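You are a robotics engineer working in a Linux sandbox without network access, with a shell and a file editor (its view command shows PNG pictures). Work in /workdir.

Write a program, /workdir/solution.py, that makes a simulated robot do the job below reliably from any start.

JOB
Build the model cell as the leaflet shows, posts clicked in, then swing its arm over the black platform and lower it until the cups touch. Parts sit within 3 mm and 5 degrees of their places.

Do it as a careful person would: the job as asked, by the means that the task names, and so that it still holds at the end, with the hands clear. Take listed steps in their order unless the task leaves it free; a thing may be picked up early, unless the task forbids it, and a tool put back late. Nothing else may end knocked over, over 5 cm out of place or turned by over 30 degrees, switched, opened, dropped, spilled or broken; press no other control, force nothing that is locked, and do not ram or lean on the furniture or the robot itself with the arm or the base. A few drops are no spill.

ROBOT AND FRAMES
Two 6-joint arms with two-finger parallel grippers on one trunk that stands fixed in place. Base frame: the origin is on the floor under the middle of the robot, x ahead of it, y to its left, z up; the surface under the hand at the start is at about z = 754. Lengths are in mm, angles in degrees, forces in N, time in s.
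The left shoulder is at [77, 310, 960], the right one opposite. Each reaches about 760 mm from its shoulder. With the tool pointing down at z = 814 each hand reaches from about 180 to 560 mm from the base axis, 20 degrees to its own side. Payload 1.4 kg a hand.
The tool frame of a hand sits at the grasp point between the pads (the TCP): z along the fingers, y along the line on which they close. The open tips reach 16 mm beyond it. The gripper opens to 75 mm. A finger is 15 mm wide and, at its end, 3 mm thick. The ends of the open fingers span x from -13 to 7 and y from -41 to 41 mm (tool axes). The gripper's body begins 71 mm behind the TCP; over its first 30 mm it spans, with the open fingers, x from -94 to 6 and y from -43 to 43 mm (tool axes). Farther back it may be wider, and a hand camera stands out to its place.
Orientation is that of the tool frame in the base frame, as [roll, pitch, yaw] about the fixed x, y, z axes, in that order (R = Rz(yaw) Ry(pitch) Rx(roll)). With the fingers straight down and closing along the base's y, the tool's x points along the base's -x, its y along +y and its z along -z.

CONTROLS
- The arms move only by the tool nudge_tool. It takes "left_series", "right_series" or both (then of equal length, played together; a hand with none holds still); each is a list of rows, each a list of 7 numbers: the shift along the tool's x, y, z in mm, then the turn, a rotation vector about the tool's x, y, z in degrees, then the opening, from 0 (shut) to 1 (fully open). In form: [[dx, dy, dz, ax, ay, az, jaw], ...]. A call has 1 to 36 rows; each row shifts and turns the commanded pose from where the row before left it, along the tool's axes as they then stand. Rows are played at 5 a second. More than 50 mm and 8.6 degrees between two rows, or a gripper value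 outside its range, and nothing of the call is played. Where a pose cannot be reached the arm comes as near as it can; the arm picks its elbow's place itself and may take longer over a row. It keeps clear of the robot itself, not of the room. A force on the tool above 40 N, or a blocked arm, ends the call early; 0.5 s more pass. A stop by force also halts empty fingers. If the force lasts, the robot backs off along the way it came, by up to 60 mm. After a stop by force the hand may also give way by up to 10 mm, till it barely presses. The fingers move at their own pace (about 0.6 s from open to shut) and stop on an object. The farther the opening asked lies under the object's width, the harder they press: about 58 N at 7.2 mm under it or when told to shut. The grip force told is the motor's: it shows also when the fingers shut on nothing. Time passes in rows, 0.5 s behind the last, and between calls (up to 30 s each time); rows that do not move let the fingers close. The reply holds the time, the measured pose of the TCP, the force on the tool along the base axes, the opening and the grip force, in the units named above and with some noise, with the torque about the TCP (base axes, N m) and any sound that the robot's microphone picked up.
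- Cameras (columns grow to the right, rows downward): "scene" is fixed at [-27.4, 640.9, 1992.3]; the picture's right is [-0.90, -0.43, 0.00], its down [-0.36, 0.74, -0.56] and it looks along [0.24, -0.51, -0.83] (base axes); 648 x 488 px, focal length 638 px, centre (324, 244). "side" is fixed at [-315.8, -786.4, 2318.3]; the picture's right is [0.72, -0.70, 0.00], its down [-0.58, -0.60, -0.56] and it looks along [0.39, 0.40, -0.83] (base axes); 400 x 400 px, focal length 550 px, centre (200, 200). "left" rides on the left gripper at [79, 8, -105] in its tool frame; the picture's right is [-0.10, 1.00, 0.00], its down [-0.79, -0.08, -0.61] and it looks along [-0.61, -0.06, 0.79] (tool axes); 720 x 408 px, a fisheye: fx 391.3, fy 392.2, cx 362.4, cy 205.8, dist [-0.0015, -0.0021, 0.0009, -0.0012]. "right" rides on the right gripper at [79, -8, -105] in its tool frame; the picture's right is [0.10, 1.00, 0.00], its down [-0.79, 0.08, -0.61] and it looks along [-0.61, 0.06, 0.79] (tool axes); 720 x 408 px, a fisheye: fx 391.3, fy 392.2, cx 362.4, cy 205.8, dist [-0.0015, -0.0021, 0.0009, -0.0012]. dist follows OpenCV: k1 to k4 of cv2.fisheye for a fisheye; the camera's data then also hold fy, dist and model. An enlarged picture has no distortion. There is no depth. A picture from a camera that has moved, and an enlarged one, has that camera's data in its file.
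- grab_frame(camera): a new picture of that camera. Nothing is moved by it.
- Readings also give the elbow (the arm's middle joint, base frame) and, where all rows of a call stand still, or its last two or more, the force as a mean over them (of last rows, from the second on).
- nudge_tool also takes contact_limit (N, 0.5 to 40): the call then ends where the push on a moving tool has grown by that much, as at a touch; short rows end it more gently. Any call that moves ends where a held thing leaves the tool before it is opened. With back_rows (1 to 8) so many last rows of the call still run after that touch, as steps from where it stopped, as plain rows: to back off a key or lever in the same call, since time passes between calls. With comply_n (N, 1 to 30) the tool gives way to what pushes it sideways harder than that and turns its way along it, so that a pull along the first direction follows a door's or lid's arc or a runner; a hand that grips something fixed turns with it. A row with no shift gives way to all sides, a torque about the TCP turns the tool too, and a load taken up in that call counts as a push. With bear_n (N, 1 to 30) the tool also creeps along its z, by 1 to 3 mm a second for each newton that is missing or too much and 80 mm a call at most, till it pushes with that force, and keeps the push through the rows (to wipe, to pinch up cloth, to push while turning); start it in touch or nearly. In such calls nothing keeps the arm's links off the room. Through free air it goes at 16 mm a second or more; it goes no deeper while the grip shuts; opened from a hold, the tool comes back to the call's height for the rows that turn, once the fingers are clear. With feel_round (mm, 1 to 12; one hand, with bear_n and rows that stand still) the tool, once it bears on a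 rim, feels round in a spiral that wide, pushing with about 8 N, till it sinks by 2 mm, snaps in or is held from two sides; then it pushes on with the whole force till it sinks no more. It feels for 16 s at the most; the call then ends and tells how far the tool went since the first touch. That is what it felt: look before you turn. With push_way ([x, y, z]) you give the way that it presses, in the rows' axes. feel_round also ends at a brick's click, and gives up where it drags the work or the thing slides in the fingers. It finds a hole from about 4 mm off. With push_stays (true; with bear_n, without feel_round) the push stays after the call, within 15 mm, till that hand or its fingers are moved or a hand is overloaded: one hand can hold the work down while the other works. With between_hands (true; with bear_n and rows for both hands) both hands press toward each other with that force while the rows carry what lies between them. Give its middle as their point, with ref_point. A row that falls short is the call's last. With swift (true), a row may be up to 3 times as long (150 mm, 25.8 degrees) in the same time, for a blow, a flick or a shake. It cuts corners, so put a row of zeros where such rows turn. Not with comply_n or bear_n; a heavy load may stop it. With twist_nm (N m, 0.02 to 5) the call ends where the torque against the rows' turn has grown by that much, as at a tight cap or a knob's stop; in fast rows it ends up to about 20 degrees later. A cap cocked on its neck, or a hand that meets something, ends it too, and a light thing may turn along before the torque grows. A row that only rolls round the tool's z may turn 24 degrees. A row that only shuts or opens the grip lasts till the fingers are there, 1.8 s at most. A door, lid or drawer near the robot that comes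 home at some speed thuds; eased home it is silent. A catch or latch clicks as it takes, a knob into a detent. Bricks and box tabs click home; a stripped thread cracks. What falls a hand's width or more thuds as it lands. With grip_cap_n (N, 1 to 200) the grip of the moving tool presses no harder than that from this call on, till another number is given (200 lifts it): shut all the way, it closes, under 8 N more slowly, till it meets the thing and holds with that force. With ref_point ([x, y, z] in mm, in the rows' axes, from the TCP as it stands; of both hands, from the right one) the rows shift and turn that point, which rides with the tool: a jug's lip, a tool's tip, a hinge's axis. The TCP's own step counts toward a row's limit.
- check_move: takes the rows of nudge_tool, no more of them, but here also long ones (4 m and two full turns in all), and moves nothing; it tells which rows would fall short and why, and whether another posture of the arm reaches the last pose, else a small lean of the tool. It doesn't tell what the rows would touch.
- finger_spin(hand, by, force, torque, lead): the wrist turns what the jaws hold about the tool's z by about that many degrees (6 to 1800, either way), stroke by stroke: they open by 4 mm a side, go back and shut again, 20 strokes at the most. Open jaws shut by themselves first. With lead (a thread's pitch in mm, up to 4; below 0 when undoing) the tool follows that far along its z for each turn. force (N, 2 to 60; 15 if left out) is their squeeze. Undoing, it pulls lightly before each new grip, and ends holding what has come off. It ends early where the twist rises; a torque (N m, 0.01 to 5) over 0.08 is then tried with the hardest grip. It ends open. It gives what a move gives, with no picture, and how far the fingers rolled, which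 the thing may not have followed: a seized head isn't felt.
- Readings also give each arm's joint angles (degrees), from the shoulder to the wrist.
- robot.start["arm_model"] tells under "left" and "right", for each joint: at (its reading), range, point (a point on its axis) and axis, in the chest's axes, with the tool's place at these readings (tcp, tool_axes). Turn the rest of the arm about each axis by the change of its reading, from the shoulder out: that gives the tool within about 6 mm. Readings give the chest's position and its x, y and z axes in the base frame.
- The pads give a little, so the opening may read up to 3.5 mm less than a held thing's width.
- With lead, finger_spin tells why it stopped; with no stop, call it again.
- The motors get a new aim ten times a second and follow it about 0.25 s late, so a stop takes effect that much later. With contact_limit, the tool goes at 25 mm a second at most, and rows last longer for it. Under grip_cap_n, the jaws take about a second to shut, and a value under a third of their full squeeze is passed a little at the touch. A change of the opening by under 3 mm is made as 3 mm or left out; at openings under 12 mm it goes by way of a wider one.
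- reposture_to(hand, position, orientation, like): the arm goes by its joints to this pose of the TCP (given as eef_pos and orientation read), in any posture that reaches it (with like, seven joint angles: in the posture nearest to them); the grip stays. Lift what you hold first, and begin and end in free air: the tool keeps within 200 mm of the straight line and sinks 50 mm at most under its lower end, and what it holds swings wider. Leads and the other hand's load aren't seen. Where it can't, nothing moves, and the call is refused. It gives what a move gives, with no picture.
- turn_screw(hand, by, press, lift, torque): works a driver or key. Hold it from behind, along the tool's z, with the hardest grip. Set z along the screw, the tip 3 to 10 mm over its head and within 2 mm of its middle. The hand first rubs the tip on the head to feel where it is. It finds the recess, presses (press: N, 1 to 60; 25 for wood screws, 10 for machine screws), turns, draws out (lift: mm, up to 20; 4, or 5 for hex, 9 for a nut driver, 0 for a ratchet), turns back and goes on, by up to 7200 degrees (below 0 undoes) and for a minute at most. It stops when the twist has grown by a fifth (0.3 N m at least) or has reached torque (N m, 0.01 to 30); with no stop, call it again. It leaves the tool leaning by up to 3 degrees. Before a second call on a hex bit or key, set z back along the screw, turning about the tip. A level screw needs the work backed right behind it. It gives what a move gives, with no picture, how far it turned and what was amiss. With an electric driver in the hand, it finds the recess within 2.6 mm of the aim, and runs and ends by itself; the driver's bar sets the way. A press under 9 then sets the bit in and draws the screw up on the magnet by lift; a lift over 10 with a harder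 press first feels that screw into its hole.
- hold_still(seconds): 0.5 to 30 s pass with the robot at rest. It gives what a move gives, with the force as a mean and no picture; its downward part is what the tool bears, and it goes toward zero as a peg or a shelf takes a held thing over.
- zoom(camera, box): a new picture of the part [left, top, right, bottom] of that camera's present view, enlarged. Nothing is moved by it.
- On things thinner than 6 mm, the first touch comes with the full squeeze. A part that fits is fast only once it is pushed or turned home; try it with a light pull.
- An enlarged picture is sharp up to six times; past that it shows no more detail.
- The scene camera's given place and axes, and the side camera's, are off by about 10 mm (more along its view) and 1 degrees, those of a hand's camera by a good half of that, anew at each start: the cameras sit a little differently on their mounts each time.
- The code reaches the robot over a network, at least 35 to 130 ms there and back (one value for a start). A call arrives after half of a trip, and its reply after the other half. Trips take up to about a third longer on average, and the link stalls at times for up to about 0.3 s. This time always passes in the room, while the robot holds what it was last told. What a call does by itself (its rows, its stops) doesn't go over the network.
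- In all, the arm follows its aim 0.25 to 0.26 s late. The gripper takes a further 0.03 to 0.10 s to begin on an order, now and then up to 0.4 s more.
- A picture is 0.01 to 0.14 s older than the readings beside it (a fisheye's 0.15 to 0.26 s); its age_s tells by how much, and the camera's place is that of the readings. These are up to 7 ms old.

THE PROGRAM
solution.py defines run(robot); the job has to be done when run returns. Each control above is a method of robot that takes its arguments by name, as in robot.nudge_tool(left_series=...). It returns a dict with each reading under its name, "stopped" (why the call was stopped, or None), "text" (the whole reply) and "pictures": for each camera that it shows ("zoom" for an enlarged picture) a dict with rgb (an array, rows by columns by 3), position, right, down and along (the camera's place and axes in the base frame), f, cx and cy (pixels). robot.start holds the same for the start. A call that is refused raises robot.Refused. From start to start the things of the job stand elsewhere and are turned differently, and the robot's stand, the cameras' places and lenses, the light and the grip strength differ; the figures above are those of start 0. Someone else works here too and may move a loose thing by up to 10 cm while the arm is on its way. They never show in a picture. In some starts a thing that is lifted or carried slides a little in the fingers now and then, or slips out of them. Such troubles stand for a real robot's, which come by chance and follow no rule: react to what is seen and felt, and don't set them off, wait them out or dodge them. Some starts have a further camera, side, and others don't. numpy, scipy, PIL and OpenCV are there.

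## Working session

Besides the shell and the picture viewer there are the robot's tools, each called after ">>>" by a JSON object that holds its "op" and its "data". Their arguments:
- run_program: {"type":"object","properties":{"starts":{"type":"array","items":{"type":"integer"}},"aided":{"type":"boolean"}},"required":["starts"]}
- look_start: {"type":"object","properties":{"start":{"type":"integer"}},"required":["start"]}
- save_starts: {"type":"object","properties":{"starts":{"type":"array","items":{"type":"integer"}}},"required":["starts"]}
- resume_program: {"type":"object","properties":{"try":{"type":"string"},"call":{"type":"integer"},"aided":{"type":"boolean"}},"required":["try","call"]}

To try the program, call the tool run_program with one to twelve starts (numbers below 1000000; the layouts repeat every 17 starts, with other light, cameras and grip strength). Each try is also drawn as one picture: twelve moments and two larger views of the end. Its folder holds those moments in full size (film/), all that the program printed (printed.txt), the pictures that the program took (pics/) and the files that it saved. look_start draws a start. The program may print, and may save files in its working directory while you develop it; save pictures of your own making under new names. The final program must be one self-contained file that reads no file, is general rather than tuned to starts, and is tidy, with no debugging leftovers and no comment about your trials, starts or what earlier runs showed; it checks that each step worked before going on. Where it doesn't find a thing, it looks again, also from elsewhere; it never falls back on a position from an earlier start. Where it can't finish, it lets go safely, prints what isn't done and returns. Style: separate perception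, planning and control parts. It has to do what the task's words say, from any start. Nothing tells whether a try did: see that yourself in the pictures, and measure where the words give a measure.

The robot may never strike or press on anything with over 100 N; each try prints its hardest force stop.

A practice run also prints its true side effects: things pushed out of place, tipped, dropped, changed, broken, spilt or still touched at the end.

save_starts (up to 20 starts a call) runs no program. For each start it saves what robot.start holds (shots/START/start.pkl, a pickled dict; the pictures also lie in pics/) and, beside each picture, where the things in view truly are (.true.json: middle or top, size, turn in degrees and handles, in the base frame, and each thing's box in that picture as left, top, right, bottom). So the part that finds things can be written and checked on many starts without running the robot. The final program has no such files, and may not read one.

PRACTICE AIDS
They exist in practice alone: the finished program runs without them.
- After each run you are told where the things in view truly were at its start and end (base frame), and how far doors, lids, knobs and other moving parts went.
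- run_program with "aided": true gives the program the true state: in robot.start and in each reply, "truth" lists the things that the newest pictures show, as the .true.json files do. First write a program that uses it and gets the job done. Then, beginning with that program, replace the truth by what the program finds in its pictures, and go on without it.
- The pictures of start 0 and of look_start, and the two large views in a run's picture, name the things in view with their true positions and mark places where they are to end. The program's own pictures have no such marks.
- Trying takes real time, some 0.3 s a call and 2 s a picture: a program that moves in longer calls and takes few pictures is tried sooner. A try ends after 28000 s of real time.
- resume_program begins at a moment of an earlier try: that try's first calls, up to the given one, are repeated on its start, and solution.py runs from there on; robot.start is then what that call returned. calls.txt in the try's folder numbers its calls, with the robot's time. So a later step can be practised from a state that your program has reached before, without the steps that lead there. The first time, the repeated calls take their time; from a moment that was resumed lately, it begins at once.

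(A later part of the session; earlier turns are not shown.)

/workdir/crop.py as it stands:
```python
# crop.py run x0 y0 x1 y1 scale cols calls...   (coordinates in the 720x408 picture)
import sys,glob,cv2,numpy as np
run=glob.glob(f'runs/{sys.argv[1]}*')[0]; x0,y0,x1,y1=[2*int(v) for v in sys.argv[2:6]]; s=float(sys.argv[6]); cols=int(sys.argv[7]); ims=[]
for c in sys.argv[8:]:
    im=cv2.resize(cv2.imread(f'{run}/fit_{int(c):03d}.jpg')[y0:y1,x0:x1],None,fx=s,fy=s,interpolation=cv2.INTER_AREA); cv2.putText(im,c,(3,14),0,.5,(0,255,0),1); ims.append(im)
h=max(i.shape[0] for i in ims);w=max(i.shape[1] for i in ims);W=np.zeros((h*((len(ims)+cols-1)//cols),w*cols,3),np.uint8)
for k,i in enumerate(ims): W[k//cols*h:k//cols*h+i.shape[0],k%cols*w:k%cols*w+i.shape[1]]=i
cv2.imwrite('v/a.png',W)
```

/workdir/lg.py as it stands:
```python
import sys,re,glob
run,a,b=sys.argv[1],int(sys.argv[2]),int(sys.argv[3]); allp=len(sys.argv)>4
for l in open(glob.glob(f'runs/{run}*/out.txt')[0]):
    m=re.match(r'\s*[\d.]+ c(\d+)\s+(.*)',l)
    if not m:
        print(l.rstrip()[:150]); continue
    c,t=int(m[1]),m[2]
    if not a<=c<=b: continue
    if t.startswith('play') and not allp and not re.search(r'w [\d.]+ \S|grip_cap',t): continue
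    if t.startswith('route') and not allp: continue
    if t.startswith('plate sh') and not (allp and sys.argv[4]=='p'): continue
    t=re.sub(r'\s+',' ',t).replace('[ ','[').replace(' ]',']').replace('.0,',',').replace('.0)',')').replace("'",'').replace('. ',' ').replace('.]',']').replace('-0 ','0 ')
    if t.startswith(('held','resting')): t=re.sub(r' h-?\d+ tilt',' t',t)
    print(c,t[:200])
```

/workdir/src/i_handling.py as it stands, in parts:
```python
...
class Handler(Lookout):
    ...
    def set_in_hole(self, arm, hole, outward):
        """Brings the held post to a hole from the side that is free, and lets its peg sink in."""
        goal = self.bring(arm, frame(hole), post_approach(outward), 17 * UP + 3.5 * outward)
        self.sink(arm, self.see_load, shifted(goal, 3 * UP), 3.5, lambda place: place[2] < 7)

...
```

```bash
cd /workdir; rm -rf /tmp/src_backup_5; cp -r src /tmp/src_backup_5; for s in 1 4 5 6; do echo == $s; python3 lg.py 028_start$s 0 300 | grep "held post\|heard\|model \[\|TROUBLE\|stopped\|leant" | sed -E 's/ t \[.*\] \*/ */; s/ guesses.*//; s/play . [0-9]+ p.*F/F/; s/held post/P/' | cut -c1-60 | tr '\n' ';' | cut -c1-1900; echo; done
```

```text
== 1
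20 model [70.28 34.97];99 P [43.4 248.6 34.1] t [0.1 -0.4] d [0.1 0 0 0.1 0.2 -1.9];101 P [-25.6 119.3 30.1] t [0.2 0.6] d [-0.1 0.3 0 -0.5 -0.3;104 P [-39.7 119.4 15.3] t [0.2 0.2] d [-0.4 -0.2 0 0.6 -1 -;106 P [-41.6 118.4 2.5] t [0.3 0.5] d [-0.2 0.4 0 -0.7 -0.4 ;109 F [2 -1 15] w 10.9 heard: snap;122 P [42 296.9 35.6] *0.99/74 0.91/31 TRUE [43 295 35] -90.;124 P [-100.3 160.3 26.7] t [-0.2 0.3] d [-0.3 -0.3 0 0.6 -0;126 P [-94.6 151.8 15.2] t [-0.2 0] d [0 -0.1 0 0.1 0 0] 1.0;128 P [-91.5 148.6 1.9] t [-0.1 0.2] d [0 0.1 0 0 0.2 -0] 0.;133 F [-1 1 21] w 10.9 heard: snap;146 P [42.5 343.1 36] t [0.5 -0.2] d [0.3 0.7 0 -1.2 0.5 -0.;148 P [-103.1 76.2 28.1] t [-0.3 -0.1] d [0.3 -0.3 0 0.8 0.4;151 P [-92.6 88.6 17.3] t [-0.3 -0] d [0 -0.1 0 0.2 0 -0] 0.;153 P [-90.5 91.3 1.8] t [-0.1 -0.2] d [0 0 0 0.1 0 0] 0.78/;156 F [-1 1 14] w 10.9 heard: snap;183 model [70.07 34.74];202 model [2.21 36.21];204 model [2.08 36.37];216 model [1.18 36.18];218 model [1.25 36.19];233 model [1.41 0];

== 4
20 model [69.95 35.3];97 P [42 251 35.1] *0.92/68 0.88/30 TRUE [43 249 33] -90.0;99 P [-25.5 119.2 29.8] t [0.6 0.7] d [-0.1 0.5 0 -0.8 -0.4 ;102 P [-38.4 120.5 17] t [0.7 0] d [0.2 0.1 0 -0.1 0.3 0] 0.;104 P [-39.8 121.1 10.7] t [-0.4 0] d [0 0 0 0 0.1 0.2] 0.87;106 P [-37.9 119.1 10.8] t [-0.9 0.1] d [0.1 -0.2 0 0.5 0.1 ;108 P [-41.2 119.5 10.7] t [-0.3 0.1] d [0 -0.1 0 0 0.2 0] 0;110 P [-42 119 10.8] t [0 -0] d [0 -0.3 0 0.6 0.1 0] 0.94/15;112 P [-42.2 119.2 10.7] t [0 -0] d [0 0 0 0 0 -0] 0.93/14 *;114 P [-42.2 119.5 10.7] t [0 0] d [0 0 0 0 0 -0] 0.88/14 *0;116 P [-42.4 119.8 10.7] t [0.1 0.1] d [0 0 0 0 0 0] 0.81/13;118 P [-41.2 118.7 10.7] t [0.1 0.2] d [0 0.1 0 -0.2 0 -0] 0;120 P [-41.7 119.5 10.7] t [0 -0] d [0 0 0 0.1 0 0] 0.87/13 ;122 P [-41.3 119.2 10.7] t [0 0.1] d [0.1 0 0 0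 0 0] 0.87/13;124 P [-44 119.9 10.7] t [0.9 0.5] d [-0.6 0.8 0 -1.6 -0.9 -;126 P [-41.9 120.5 3.1] t [0.4 -0.4] d [0 0 0 0 0.1 0] 0.87/;129 F [0 0 15] w 11.0 heard: snap;144 P [45.2 295.7 35] t [0.3 -0.4] d [0.7 0 0 -0.1 1.3 -1] 0;146 P [-99.6 160.9 28] t [0 0.4] d [-0.1 0 0 -0.1 -0.1 0] 0.;148 P [-93 151.2 15.1] t [0 0.3] d [-0.1 0 0 0.1 0 -0] 0.93/;150 P [-91.4 148.6 2] *0.73/53 0.67/14 0.53/18 TRUE [-92 148;153 F [1 0 15] w 10.7 heard: snap;167 P [44.4 342.3 33.7] t [0.2 -0.3] d [0.4 0 0 0.1 0.9 0.5];169 P [-97.9 75.6 27.9] t [-0.9 0.2] d [0 -0.8 0 1.8 -0.2 -1;172 P [-95.2 88.2 13.6] t [0 -0.3] d [0 -0.1 0 0.2 0 -0.1] 0;174 P [-92.8 89.2 10.2] t [-0.2 0.5] d [0.1 -0.1 0 0.2 0.1 0;176 P [-92.6 90.9 10.2] t [-0.1 -0] d [0.1 -0.1 0 0.2 0.1 -0;178 P [-90.2 88.3 10.2] t [-0.4 0.4] d [0.1 -0.1 0 0.2 0.1 -;180 P [-93.1 92.3 10.2] t [0.2 -0.4] d [0.2 0 0 0 0.4 0] 0.7;182 P [-90.5 90 2.4] t [-0.1 0] d [-0.1 -0.1 0 0.2 -0.2 -0.2;188 F [-1 1 25] w 11.0 heard: snap;215 model [69.6 35.31];232 model [1 35.4];234 model [0.73 35.41];250 model [-0.06 0.18];

== 5
20 model [70.48 34.95];95 P [46.6 247.2 39.4] t [-0.1 -0.2] d [-0.2 0.1 0 -0.1 -0.3;97 P [-27.3 119.6 27.1] t [0.6 -0.3] d [0 0 0 -0.1 0 -0] 1.0;100 P [-38.5 118.4 17.2] t [0.2 0] d [-0.3 -0.3 0 0.8 -1 0] ;102 P [-41.5 120.1 3.1] t [0.1 0] d [0.2 0.4 0 -0.9 0.7 -0] ;105 F [-1 1 14] w 11.0 heard: snap;118 P [42.2 295.8 34.4] t [0.2 -0.8] d [0.4 0.1 0 -0.5 0.8 -;120 P [-99.9 163.3 28.3] t [0.2 -0.4] d [-0.2 0.1 0 0 -0.1 -;122 P [-93.2 152.6 17.5] t [-0.1 -0.3] d [0.1 0 0 0 0.2 0] 0;124 P [-91.4 148.3 1.3] t [-0.6 -0.2] d [0.1 -0.2 0 0.4 0.1 ;128 F [2 0 18] w 11.0 heard: snap;141 P [45.8 342.7 40.2] t [0.1 -0.9] d [0.6 0.4 0 -0.8 1 -0.;143 P [-102.5 74 29.8] t [-0.1 -0.1] d [0 -0.1 0 0.4 -0.2 -0;146 P [-93.6 88.5 14.8] t [-0.2 -0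] d [-0.2 -0.3 0 0.6 -0.4 ;148 P [-90.7 90.5 3.1] t [-0.5 0.2] d [-0.1 -0.2 0 0.3 -0.1 ;151 F [0 0 14] w 11.0 heard: snap;178 model [70.12 35.27];195 model [0.72 34.81];197 model [0.67 34.94];211 model [0.52 0.25];

== 6
20 model [69.68 34.82];95 P [43.1 248.7 36.5] t [0.7 -0.3] d [0 0.2 0 -0.4 0 -0.5] ;97 P [-25.6 119 31.7] t [0.3 0.2] d [-0.1 0.2 0 -0.3 -0.4 -0;99 P [-39.3 121.1 14.6] t [0.4 -0.5] d [0.3 0.1 0 -0.1 0.4 -;101 P [-42.1 120.3 3.3] t [0.5 -0] d [-0.1 0.4 0 -0.6 -0.3 -;105 F [0 0 17] w 11.0 heard: snap;119 P [45.4 295.3 35.3] t [0.6 -0.8] d [0.8 0.4 0 -1 1.5 -2.;121 P [-99.7 160.8 28.7] t [0.1 0.1] d [-0.1 -0.1 0 0 -0.3 -;123 P [-93.9 151.2 18.5] t [-0.1 0.3] d [-0.1 -0.1 0 0.1 -0.;125 P [-91.3 147.6 4.1] t [0 0.1] d [-0.1 0 0 0 -0.1 -0] 1.0;129 F [-1 0 17] w 11.0 heard: snap;144 P [42.3 342.8 37.1] *1.00/75 0.94/32 TRUE [44 343 37] -9;146 P [-100.3 76.2 28.4] t [0.3 -0.6] d [0.5 -0.1 0 0.3 0.8 ;148 P [-93.5 87.4 15.5] t [0.2 -0.2] d [0 -0.1 0 0.1 0 -0] 0;150 P [-91.1 90.5 3.8] t [-0.2 -0.1] d [0 0 0 0.1 0 -0] 0.75;154 F [-1 0 18] w 11.0 heard: snap;205 model [70.04 35.08];222 model [1.22 35.31];224 model [1.06 35.23];241 model [1.63 0.72];
```

View /workdir/runs/028_start6/film.png

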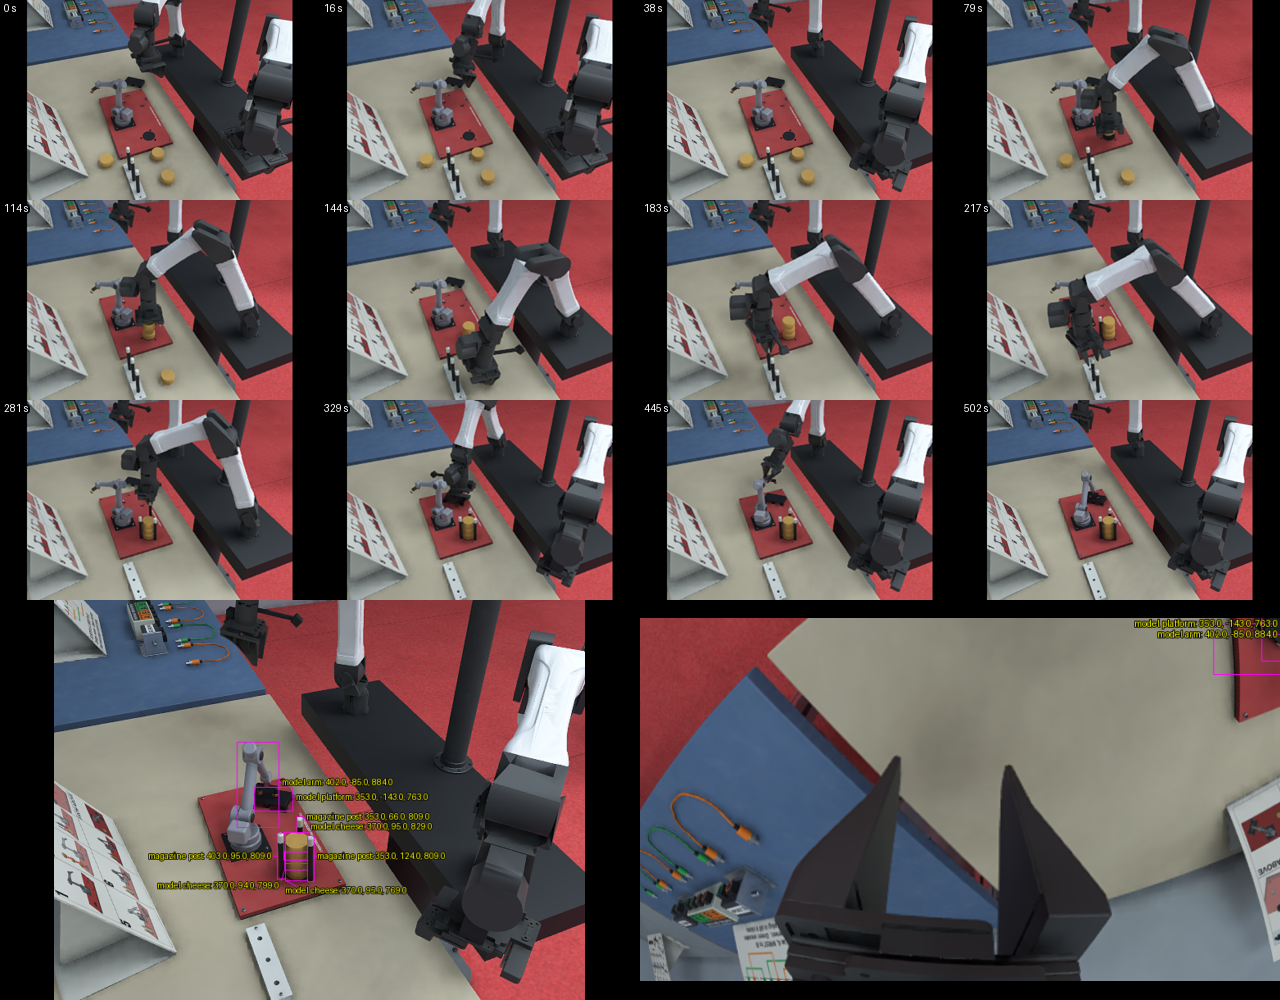

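```bash
cd /workdir; python3 lg.py 028_start6 172 242 a | grep -v "stock\|route\|plan \|held\|resting" | sed -E 's/array\(//g; s/np.float64//' | cut -c1-120 | tail -42; python3 lg.py 028_start4 103 126 a | cut -c1-140 | sed -E 's/ d \[.*TRUE/ TRUE/'; python3 crop.py 028_start4 310 20 410 130 1.5 4 99 104 112 120
```

```text
213 play r 5 p[-45 -84.2 161.9] h53 l33 err [-1.3 -2.9 1] r0.8 F [0 0 3] w 18.7
213 setting [10.82 34.56]
214 play r 5 p[-55.6 -77.8 162.2] h45 l34 err [-1.8 -3.2 1] r0.7 F [-1 -1 -0] w 18.7
214 setting [3.38 34.56]
215 play r 5 p[-58.5 -75.4 162.6] h43 l33 err [-1.8 -3.3 1.2] r0.8 F [-1 -2 1] w 18.7
215 setting [1.14 34.75]
216 play r 5 p[-59.5 -74.6 162.4] h42 l33 err [-1.9 -3.5 0.9] r0.6 F [-1 -2 1] w 18.7
216 setting [0.39 34.66]
217 play r 1 p[-59.2 -75.2 162.7] h42 l33 err [0.4 -0.6 0.3] r0.0 F [1 1 0] w 18.7
218 play r 0 p[-59.3 -75.4 162.4] h42 l33 err [0.3 -0.8 -0] r0.0 F [0 0 -1] w 26.6
219 play r 0 p[-59.3 -75.4 162.4] h42 l33 err [0.3 -0.8 0] r0.0 F [0 0 -1] w 45.8
220 play r 7 p[-108.8 -84.4 222] h42 l34 err [-0.6 -1.3 -3.2] r0.5 F [0 0 -1] w 45.8
221 play r 7 p[-112.2 -119.6 261.7] h31 l5 err [-1.2 -1.2 -0.1] r0.3 F [0 0 -0] w 45.8
222 model [1.22 35.31] guesses 1 [0.39 34.66] t0.0
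222 handhold [0 0.5] (398, right, [92., 0., 160]), p[93.8 0 163.6] h180 l30, (0), [0 , 0.5])) t8.0
223 play r 7 p[-80.2 -106.7 231.8] h53 l30 err [-0.9 0 -1.8] r0.3 F [1 0 0] w 45.8
224 model [1.06 35.23] guesses 1 [1.22 35.31] t0.0
225 play r 8 p[-56.3 -76 165.6] h53 l30 err [-0.2 -1.3 1.7] r0.4 F [0 0 -0] w 45.8
226 play r 3 p[-56.6 -74.7 163.2] h53 l30 err [-0.9 -1.2 1] r0.3 F [0 0 1] w 45.8
227 play r 0 p[-56 -75.7 162.8] h53 l30 err [-0.2 -2.2 0.6] r0.2 F [-1 -1 0] w 18.9
228 play r 5 p[-68.5 -89.7 144.9] h52 l41 err [-0.3 -2.1 1] r0.4 F [0 0 2] w 18.9
228 setting [0.24 23.56]
229 play r 5 p[-78.6 -100.1 122.7] h52 l54 err [-1.3 -1.2 0.7] r0.3 F [-2 -2 3] w 18.9
229 setting [-0.51 11.63]
230 play r 5 p[-82.2 -106.5 106.4] h53 l62 err [-1.4 -1.8 0] r0.2 F [-5 -4 4] w 18.9
230 setting [-0.02 3.62]
231 play r 5 p[-83.4 -107.4 102.3] h52 l64 err [-1.6 -1.4 0.6] r0.3 F [-3 -3 3] w 18.9
231 setting [-0.19 1.7]
232 play r 5 p[-83.5 -107.9 100.7] h53 l64 err [-1.7 -1.3 0.8] r0.4 F [-3 -3 3] w 18.9
232 setting [-0.11 0.95]
233 play r 5 p[-83.2 -108.7 99.1] h53 l65 err [-1.2 -1.6 0.5] r0.3 F [-3 -2 4] w 18.9
233 setting [0.2 0.19]
234 play r 3 p[-82.4 -108.9 98.3] h53 l66 err [-0.7 -2 4.9] r1.0 F [-8 -7 9] w 18.7
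235 play r 2 p[-82.5 -109.7 98.4] h53 l66 err [7.7 2.5 11.9] r3.3 F [-2 -1 5] w 18.7
236 play r 0 p[-82.3 -109.5 99.1] h53 l67 err [0 0 0] r0.0 F [0 0 -1] w 26.8 right hand out of reach, approached as far 
237 play r 0 p[-82.3 -109.6 99.1] h53 l67 err [0 -0.1 0] r0.0 F [-1 0 1] w 45.8
238 play r 7 p[-135.5 -168.6 120.4] h52 l65 err [-7.9 -3.5 -14.2] r0.3 F [1 0 -0] w 45.8
239 play r 11 p[-162.2 -156.8 157.1] h29 l20 err [-8.5 -3.3 -14.3] r0.2 F [-1 -1 -0] w 45.8
240 play r 0 p[-162.1 -157 157.2] h29 l20 err [-8.4 -3.5 -14.2] r0.1 F [-1 0 -0] w 45.8
241 model [1.63 0.72] guesses 1 [0.2 0.19] t0.0
242 play r 13 p[-181.7 -465.5 206.3] h-35 l11 err [-0.9 0.5 1.3] r0.2 F [-1 0 -1] w 45.8
242 end
103 play l 12 p[-37 123.2 120] h-150 l10 err [-1 1.2 7] r0.4 F [0 -1 4] w 11.0
104 held post [-39.8 121.1 10.7] t [-0.4 0] TRUE [-41 120 9] -165.0
105 play l 12 p[-36 122 120.2] h-150 l10 err [0.5 0.4 7.9] r0.9 F [0 -1 4] w 11.0
106 held post [-37.9 119.1 10.8] t [-0.9 0.1] TRUE [-40 119 9] -165.0
107 play l 12 p[-37.5 122.4 120.1] h-150 l10 err [-0.1 0.4 7.7] r0.8 F [0 0 4] w 11.0
108 held post [-41.2 119.5 10.7] t [-0.3 0.1] TRUE [-43 119 9] -165.0
109 play l 12 p[-37.5 122 120.1] h-150 l11 err [-0.1 -0.1 7.8] r0.5 F [0 -1 3] w 11.0
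110 held post [-42 119 10.8] t [0 -0] TRUE [-43 118 10] -165.0
111 play l 12 p[-37.9 121.9 120.1] h-150 l11 err [-0.3 -0.5 8.1] r0.5 F [1 0 4] w 11.0
112 held post [-42.2 119.2 10.7] t [0 -0] TRUE [-44 118 10] -165.0
113 play l 12 p[-37.6 122.5 120.1] h-150 l11 err [-0.2 -0.3 8] r0.5 F [0 -2 4] w 11.0
114 held post [-42.2 119.5 10.7] t [0 0] TRUE [-44 119 10] -165.0
115 play l 12 p[-37.8 123 120] h-150 l11 err [-0.5 0 7.9] r0.6 F [1 -1 4] w 11.0
116 held post [-42.4 119.8 10.7] t [0.1 0.1] TRUE [-44 119 10] -165.0
117 play l 12 p[-36.9 122 119.9] h-150 l11 err [0.2 -1.1 7.9] r0.8 F [1 -1 4] w 11.0
118 held post [-41.2 118.7 10.7] t [0.1 0.2] TRUE [-43 118 9] -165.0
119 play l 12 p[-38 122 119.8] h-150 l11 err [-0.5 -1.6 7.7] r0.7 F [0 -1 5] w 11.0
120 held post [-41.7 119.5 10.7] t [0 -0] TRUE [-43 119 9] -165.0
121 play l 12 p[-36.8 122.4 119.9] h-150 l11 err [0.6 -1.5 7.9] r0.9 F [1 -1 5] w 11.0
122 held post [-41.3 119.2 10.7] t [0 0.1] TRUE [-43 118 9] -165.0
123 play l 12 p[-38 123.6 119.8] h-150 l11 err [-0.2 -0.6 7.7] r0.8 F [0 -1 4] w 11.0
124 held post [-44 119.9 10.7] t [0.9 0.5] TRUE [-44 120 10] -165.0
125 play l 12 p[-37.3 122.4 112.5] h-150 l10 err [0.4 -1.4 0.4] r0.3 F [1 -1 2] w 11.0
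126 held post [-41.9 120.5 3.1] t [0.4 -0.4] TRUE [-42 120 2] -165.0
```

View /workdir/v/a.png

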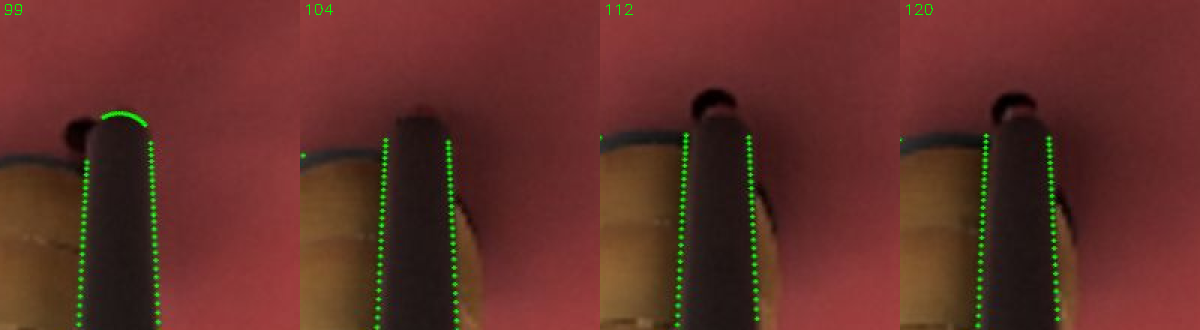

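```bash
cd /workdir && ls && wc -l src/*.py
```

```text
__pycache__
body.py
build.sh
calib0.py
calib1.py
calib2.py
crop.py
dev.py
e1.py
e2.py
e3.py
e4.py
e5.py
e6.py
e7.py
e8.py
exp.sh
fixedcams.pkl
geo.py
ideal.py
lg.py
lib.py
mkset.py
mont.py
pics
poses.pkl
reg.py
replay.py
runs
set.pkl
shots
solution.py
src
start0
sub.py
t1.py
t10.py
t11.py
t12.py
t2.py
t20.py
t21.py
t22.py
t3.py
t30.py
t31.py
t32.py
t33.py
t4.py
t40.py
t41.py
t42.py
t43.py
t44.py
t45.py
t5.py
t50.py
t51.py
t52.py
t6.py
t7.py
t8.py
t9.py
tr.py
v
   191 src/a_geometry.py
   116 src/b_parts.py
   375 src/c_vision.py
   384 src/d_finding.py
   118 src/e_kinematics.py
   251 src/f_planning.py
   189 src/g_control.py
   167 src/h_job.py
   226 src/i_handling.py
   145 src/j_job.py
   120 src/z_dev.py
  2282 total
```

```bash
cd /workdir && cat src/i_handling.py
```

```text
# ---------------------------------------------------------------------------------------------
# Control: handling the parts and the model arm
# ---------------------------------------------------------------------------------------------


class Handler(Lookout):
    def pick(self, thing, plan):
        """Takes a part from where it lies; False if it was not where it was thought to be."""
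        arm, kind, grip = plan.arm, thing.kind, plan.grip

        def grasp(back=0):
            turned = heading_of((inverse(thing.pose) @ plan.pose)[:, 0])
            return backed_off(thing.pose @ upright((0, 0, 0), turned - wrap(turned, kind.period)) @ grip, back)

        self.make_way(arm)
        arm.opening = kind.opening
        self.travel(arm, grasp(HOVER))
        if not self.sight(arm, thing, wide=True):
            self.bench.dismiss(thing)
            return False
        planner = Planner(arm, self.bench.solids(arm, thing))
        miss = step_between(arm.tool, grasp(HOVER))
        if thing.kind is not kind or norm(miss[3:]) > 50 or norm(miss[:3]) > 25 * DEG or (planner.room([grasp()]) or 0) < 2:
            return False
        arm.move(grasp(HOVER), grasp(42))
        before = thing.place
        if not self.sight(arm, thing) or norm(thing.place - before) > 6:
            arm.move(backed_off(arm.tool, 40))
            return False
        arm.move(grasp(25), grasp(8), grasp(3), grasp())
        arm.settle(grasp(), 1.5)
        arm.shut()
        if abs(arm.width + 1.5 - np.ptp(carry(inverse(grip), kind.corners)[:, 1])) > 5:
            self.let_go(arm, kind)
            return False
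        self.bench.things.remove(thing)
        self.bench.vacated.append(thing)
        arm.load = Load(kind, shifted(inverse(grip), carry(inverse(arm.tool), grasp()[:3, 3]) * (1, 0, 1)), arm.width)
        arm.move(shifted(arm.tool, kind.lift * UP), step=10)
        if kind is ROLLED_CHEESE or kind is LYING_POST and not self.stand_up(arm):
            self.lay_aside(arm)
            return False
        self.see_load(arm)
        return True

    def stand_up(self, arm):
        """Turns a post that is held crosswise between the pads, with its peg pressed on the table; False if it cannot."""
        plan = plan_uprighting(self.bench, arm)
        if plan:
            post, tools = plan
            self.travel(arm, shifted(tools[0], 25 * UP))
            arm.move(tools[0], step=5)
            arm.push(9, *tools)
            arm.push(0, arm.tool)
            arm.load = Load(POST, inverse(tools[-1]) @ post, arm.width)
            arm.move(shifted(arm.tool, POST.lift * UP), step=10)
        return bool(plan)

    def lay_aside(self, arm):
        """Puts a toppled part down in the open, where it can be gripped as it should be."""
        pose, kind = plan_laying(self.bench, arm), arm.load.kind
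        tool = pose @ inverse(arm.load.pose)
        self.travel(arm, shifted(tool, 40 * UP))
        arm.move(shifted(tool, 8 * UP), shifted(tool, 3 * UP), tool)
        arm.settle(tool, 2, rounds=2)
        arm.release(min(arm.width + 16, JAW_SPAN))
        flat = Thing(CHEESE, frame((*pose[:2, 3], TABLE_Z + CHEESE_HEIGHT / 2)))
        self.bench.things.append(flat if kind is ROLLED_CHEESE else Thing(kind, pose))
        arm.move(drawn_back(tool, 50), step=8)

    def fetch(self, find, goal, approach):
        """Picks up the nearest of the parts that find() gives, in a grip that suits the goal; returns the arm."""
        for _ in range(8):
            things = sorted(find(), key=lambda thing: (akin(thing.kind).index(thing.kind), norm(thing.place - goal[:3, 3])))
            plans = ((thing, plan_transfer(self.bench, thing, goal, approach)) for thing in things)
            thing, plan = next((pair for pair in plans if pair[1]), (None, None))
            if not plan:
                self.bench.dismiss(*things)
            elif self.pick(thing, plan):
                return plan.arm
        raise Trouble("no part for the next step could be picked up")

    def bring(self, arm, goal, approach, hover):
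        """Carries the held part by way of one offset from the goal to another; returns the goal as it is turned."""
        kind = arm.load.kind
        put = plan_put(arm, Planner(arm, self.bench.solids(arm), kind.opening), kind, inverse(arm.load.pose), goal, approach)
        if not put:
            raise Trouble(f"the {kind.name} cannot be put down as it is held")
        self.travel(arm, shifted(put.pose, approach) @ inverse(arm.load.pose))
        tool = shifted(put.pose, hover) @ inverse(self.see_load(arm)) @ arm.tool
        arm.move(nudged(tool, 0.2 * step_between(tool, arm.tool)), tool, step=6)
        arm.settle(tool, 3, rounds=1)
        return put.pose

    def sink(self, arm, see, goal, rock, done):
        """Sets what is seen down lightly, each time nearer to a goal just under its place, until it is done."""
        seen, clear = see(arm), 0.0
        for _ in range(16):
            miss, aimed, held = step_between(seen, goal), arm.aimed, inverse(arm.tool) @ seen
            low = nudged(seen, miss * (0.7, 0.7, 0.7, 0.55, 0.55, 0)) @ inverse(seen) @ aimed
            low[2, 3] = arm.tool[2, 3] + miss[5]
            down = [shifted(low, height * UP) for height in (11, 8, 5.5, 3.5, 1.5, 0)]
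            around = [shifted(low, rock * level(heading)) for heading in (0, 180, 90, 270) if rock]
            arm.move(shifted(aimed, clear * UP), *down, *around, low)
            seen, clear = see(arm), 7.0
            if done(seen[:3, 3]) and abs((arm.tool @ held - seen)[2, 3]) < 2.5:
                return seen
            if norm((arm.aimed - arm.tool)[:2, 3]) > 11:
                break
        raise Trouble("a part does not go into its place")

    def set_down(self, arm, goal, tolerance):
        """Sets the held part on a flat place, within a tolerance; returns the part."""
        goal = self.bring(arm, goal, 25 * UP, 10 * UP)
        seen = self.sink(arm, self.see_load, shifted(goal, -2 * UP), 0,
                         lambda place: norm((place - goal[:3, 3])[:2]) < tolerance)
        return self.leave(arm, shifted(goal, (seen - goal)[:3, 3] * (1, 1, 0)))

    def set_in_hole(self, arm, hole, outward):
        """Brings the held post to a hole from the side that is free, and lets its peg sink in."""
        goal = self.bring(arm, frame(hole), post_approach(outward), 17 * UP + 3.5 * outward)
        self.sink(arm, self.see_load, shifted(goal, 3 * UP), 3.5, lambda place: place[2] < 7)

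    def let_go(self, arm, kind):
        arm.release(kind.opening)
        arm.move(shifted(arm.tool, min(kind.lift, 50) * UP))

    def leave(self, arm, pose):
        """Lets go of the held part at this pose, and returns it."""
        thing = Thing(arm.load.kind, pose)
        self.bench.things.append(thing)
        self.let_go(arm, thing.kind)
        return thing

    def free_places(self, kind):
        """Poses off the plate from which such parts were taken, and where nothing stands now."""
        return [old.pose for old in reversed(self.bench.vacated) if old.kind is kind and ground_under(old.place) < 0
                and all(norm((old.place - thing.place)[:2]) > kind.opening for thing in self.bench.things)]

    def put_back(self, arm):
        """Returns the held part to a free place, or else lowers it until it touches."""
        kind = arm.load.kind
        arm.move(shifted(arm.tool, 25 * UP), step=8)
        for pose in self.free_places(kind):
            with suppress(Trouble):
                if kind is not POST:
                    return self.set_down(arm, pose, 8)
                self.set_in_hole(arm, pose[:3, 3], 0 * UP)
                return self.leave(arm, pose)
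            if not arm.holding:
                return None
        arm.play(poses_between(arm.aim, shifted(arm.aim, -200 * UP), 5, 4), contact_limit=6)
        return self.let_go(arm, kind)

    def press_cap(self, post):
        """Presses a post that stands in its hole with the shut fingertips; returns whether it clicked."""
        plan = plan_transfer(self.bench, post, post.pose, 30 * UP)
        if not plan:
            raise Trouble("a post cannot be reached")
        arm, cap = plan.arm, shifted(plan.pose, (POST_HEIGHT + 1.5) * UP)
        tip = inverse(hand_pose((0, 0, 0), 0, plan.lean) @ frame((np.clip(0.4 * plan.lean, -4, 4), 0, -FINGER_TIP[0][2])))
        self.make_way(arm)
        arm.opening, arm.clicked = 0.0, False
        self.travel(arm, shifted(cap, 30 * UP) @ inverse(tip))
        if not self.sight(arm, post) or norm(post.place - plan.pose[:3, 3]) > 6:
            self.bench.things.remove(post)
            raise Trouble("a post does not stand in its hole")
        post.pose = plan.pose
        arm.move(shifted(cap, 15 * UP) @ inverse(tip))
        self.sink(arm, lambda arm: self.see_tool(self.look(arm), arm) @ tip, shifted(cap, -4 * UP), 0,
                  lambda place: norm((place - cap[:3, 3])[:2]) < 1.3)
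        arm.press()
        arm.move(shifted(arm.tool, 8 * UP), shifted(arm.tool, 25 * UP))
        return arm.clicked

    def steer(self, plan, joint):
        """Turns the gripped model arm to the plan's end; the command leads by as much as its friction takes."""
        arm, bench = plan.arm, self.bench
        pose = model_pose(bench.setting)
        grip, held = inverse(pose) @ arm.aimed, carry(inverse(arm.tool) @ pose, plan.point)
        way, command = np.sign(plan.end - bench.setting)[joint], bench.setting
        for _ in range(20):
            left = plan.end - bench.setting
            if left[joint] * way < 0.4 or norm(command - bench.setting) > 25:
                break
            step = np.clip(0.7 * left, -12, 12)
            step[joint] = way * max(way * step[joint], 0.7)
            arm.move(*(model_pose(s) @ grip for s in np.linspace(command, command + step, 6)[1:]))
            command = command + step
            bench.setting = model_setting(plan.point, carry(arm.tool, held))

    def bear_down(self, arm):
        """Lowers the gripped model arm until it yields no more; returns whether it came to rest on something."""
        for _ in range(4):
            before = arm.tool
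            arm.move(shifted(arm.aimed, -5 * UP), step=2)
            if before[2, 3] - arm.tool[2, 3] < 1.2:
                return True
        return False

    def turn_model(self, joint, goal):
        """Grips the model's forearm, takes it towards a setting and lets go; returns whether its cups were felt to land."""
        plan = plan_handhold(self.bench, goal)
        if not plan:
            raise Trouble("the model arm cannot be gripped")
        arm = plan.arm

        def grasp(back=0):
            return drawn_back(model_pose(self.bench.setting) @ plan.grip, back)

        self.make_way(arm)
        arm.opening = MODEL_OPENING
        self.travel(arm, grasp(HOVER))
        self.see_model([self.look(arm)])
        arm.move(grasp(40), grasp(10), grasp(3), grasp())
        arm.settle(grasp(), 2)
        arm.shut()
        self.steer(plan, joint)
        landed = joint == RISE and self.bench.setting[RISE] < 3 and self.bear_down(arm)
        arm.push(2 * landed, arm.tool)
        arm.release(MODEL_OPENING)
        arm.move(grasp(20), grasp(HOVER))
        self.see_model(self.views_of(carry(model_pose(self.bench.setting), WRIST), 250, [0])[1])
        return landed
```

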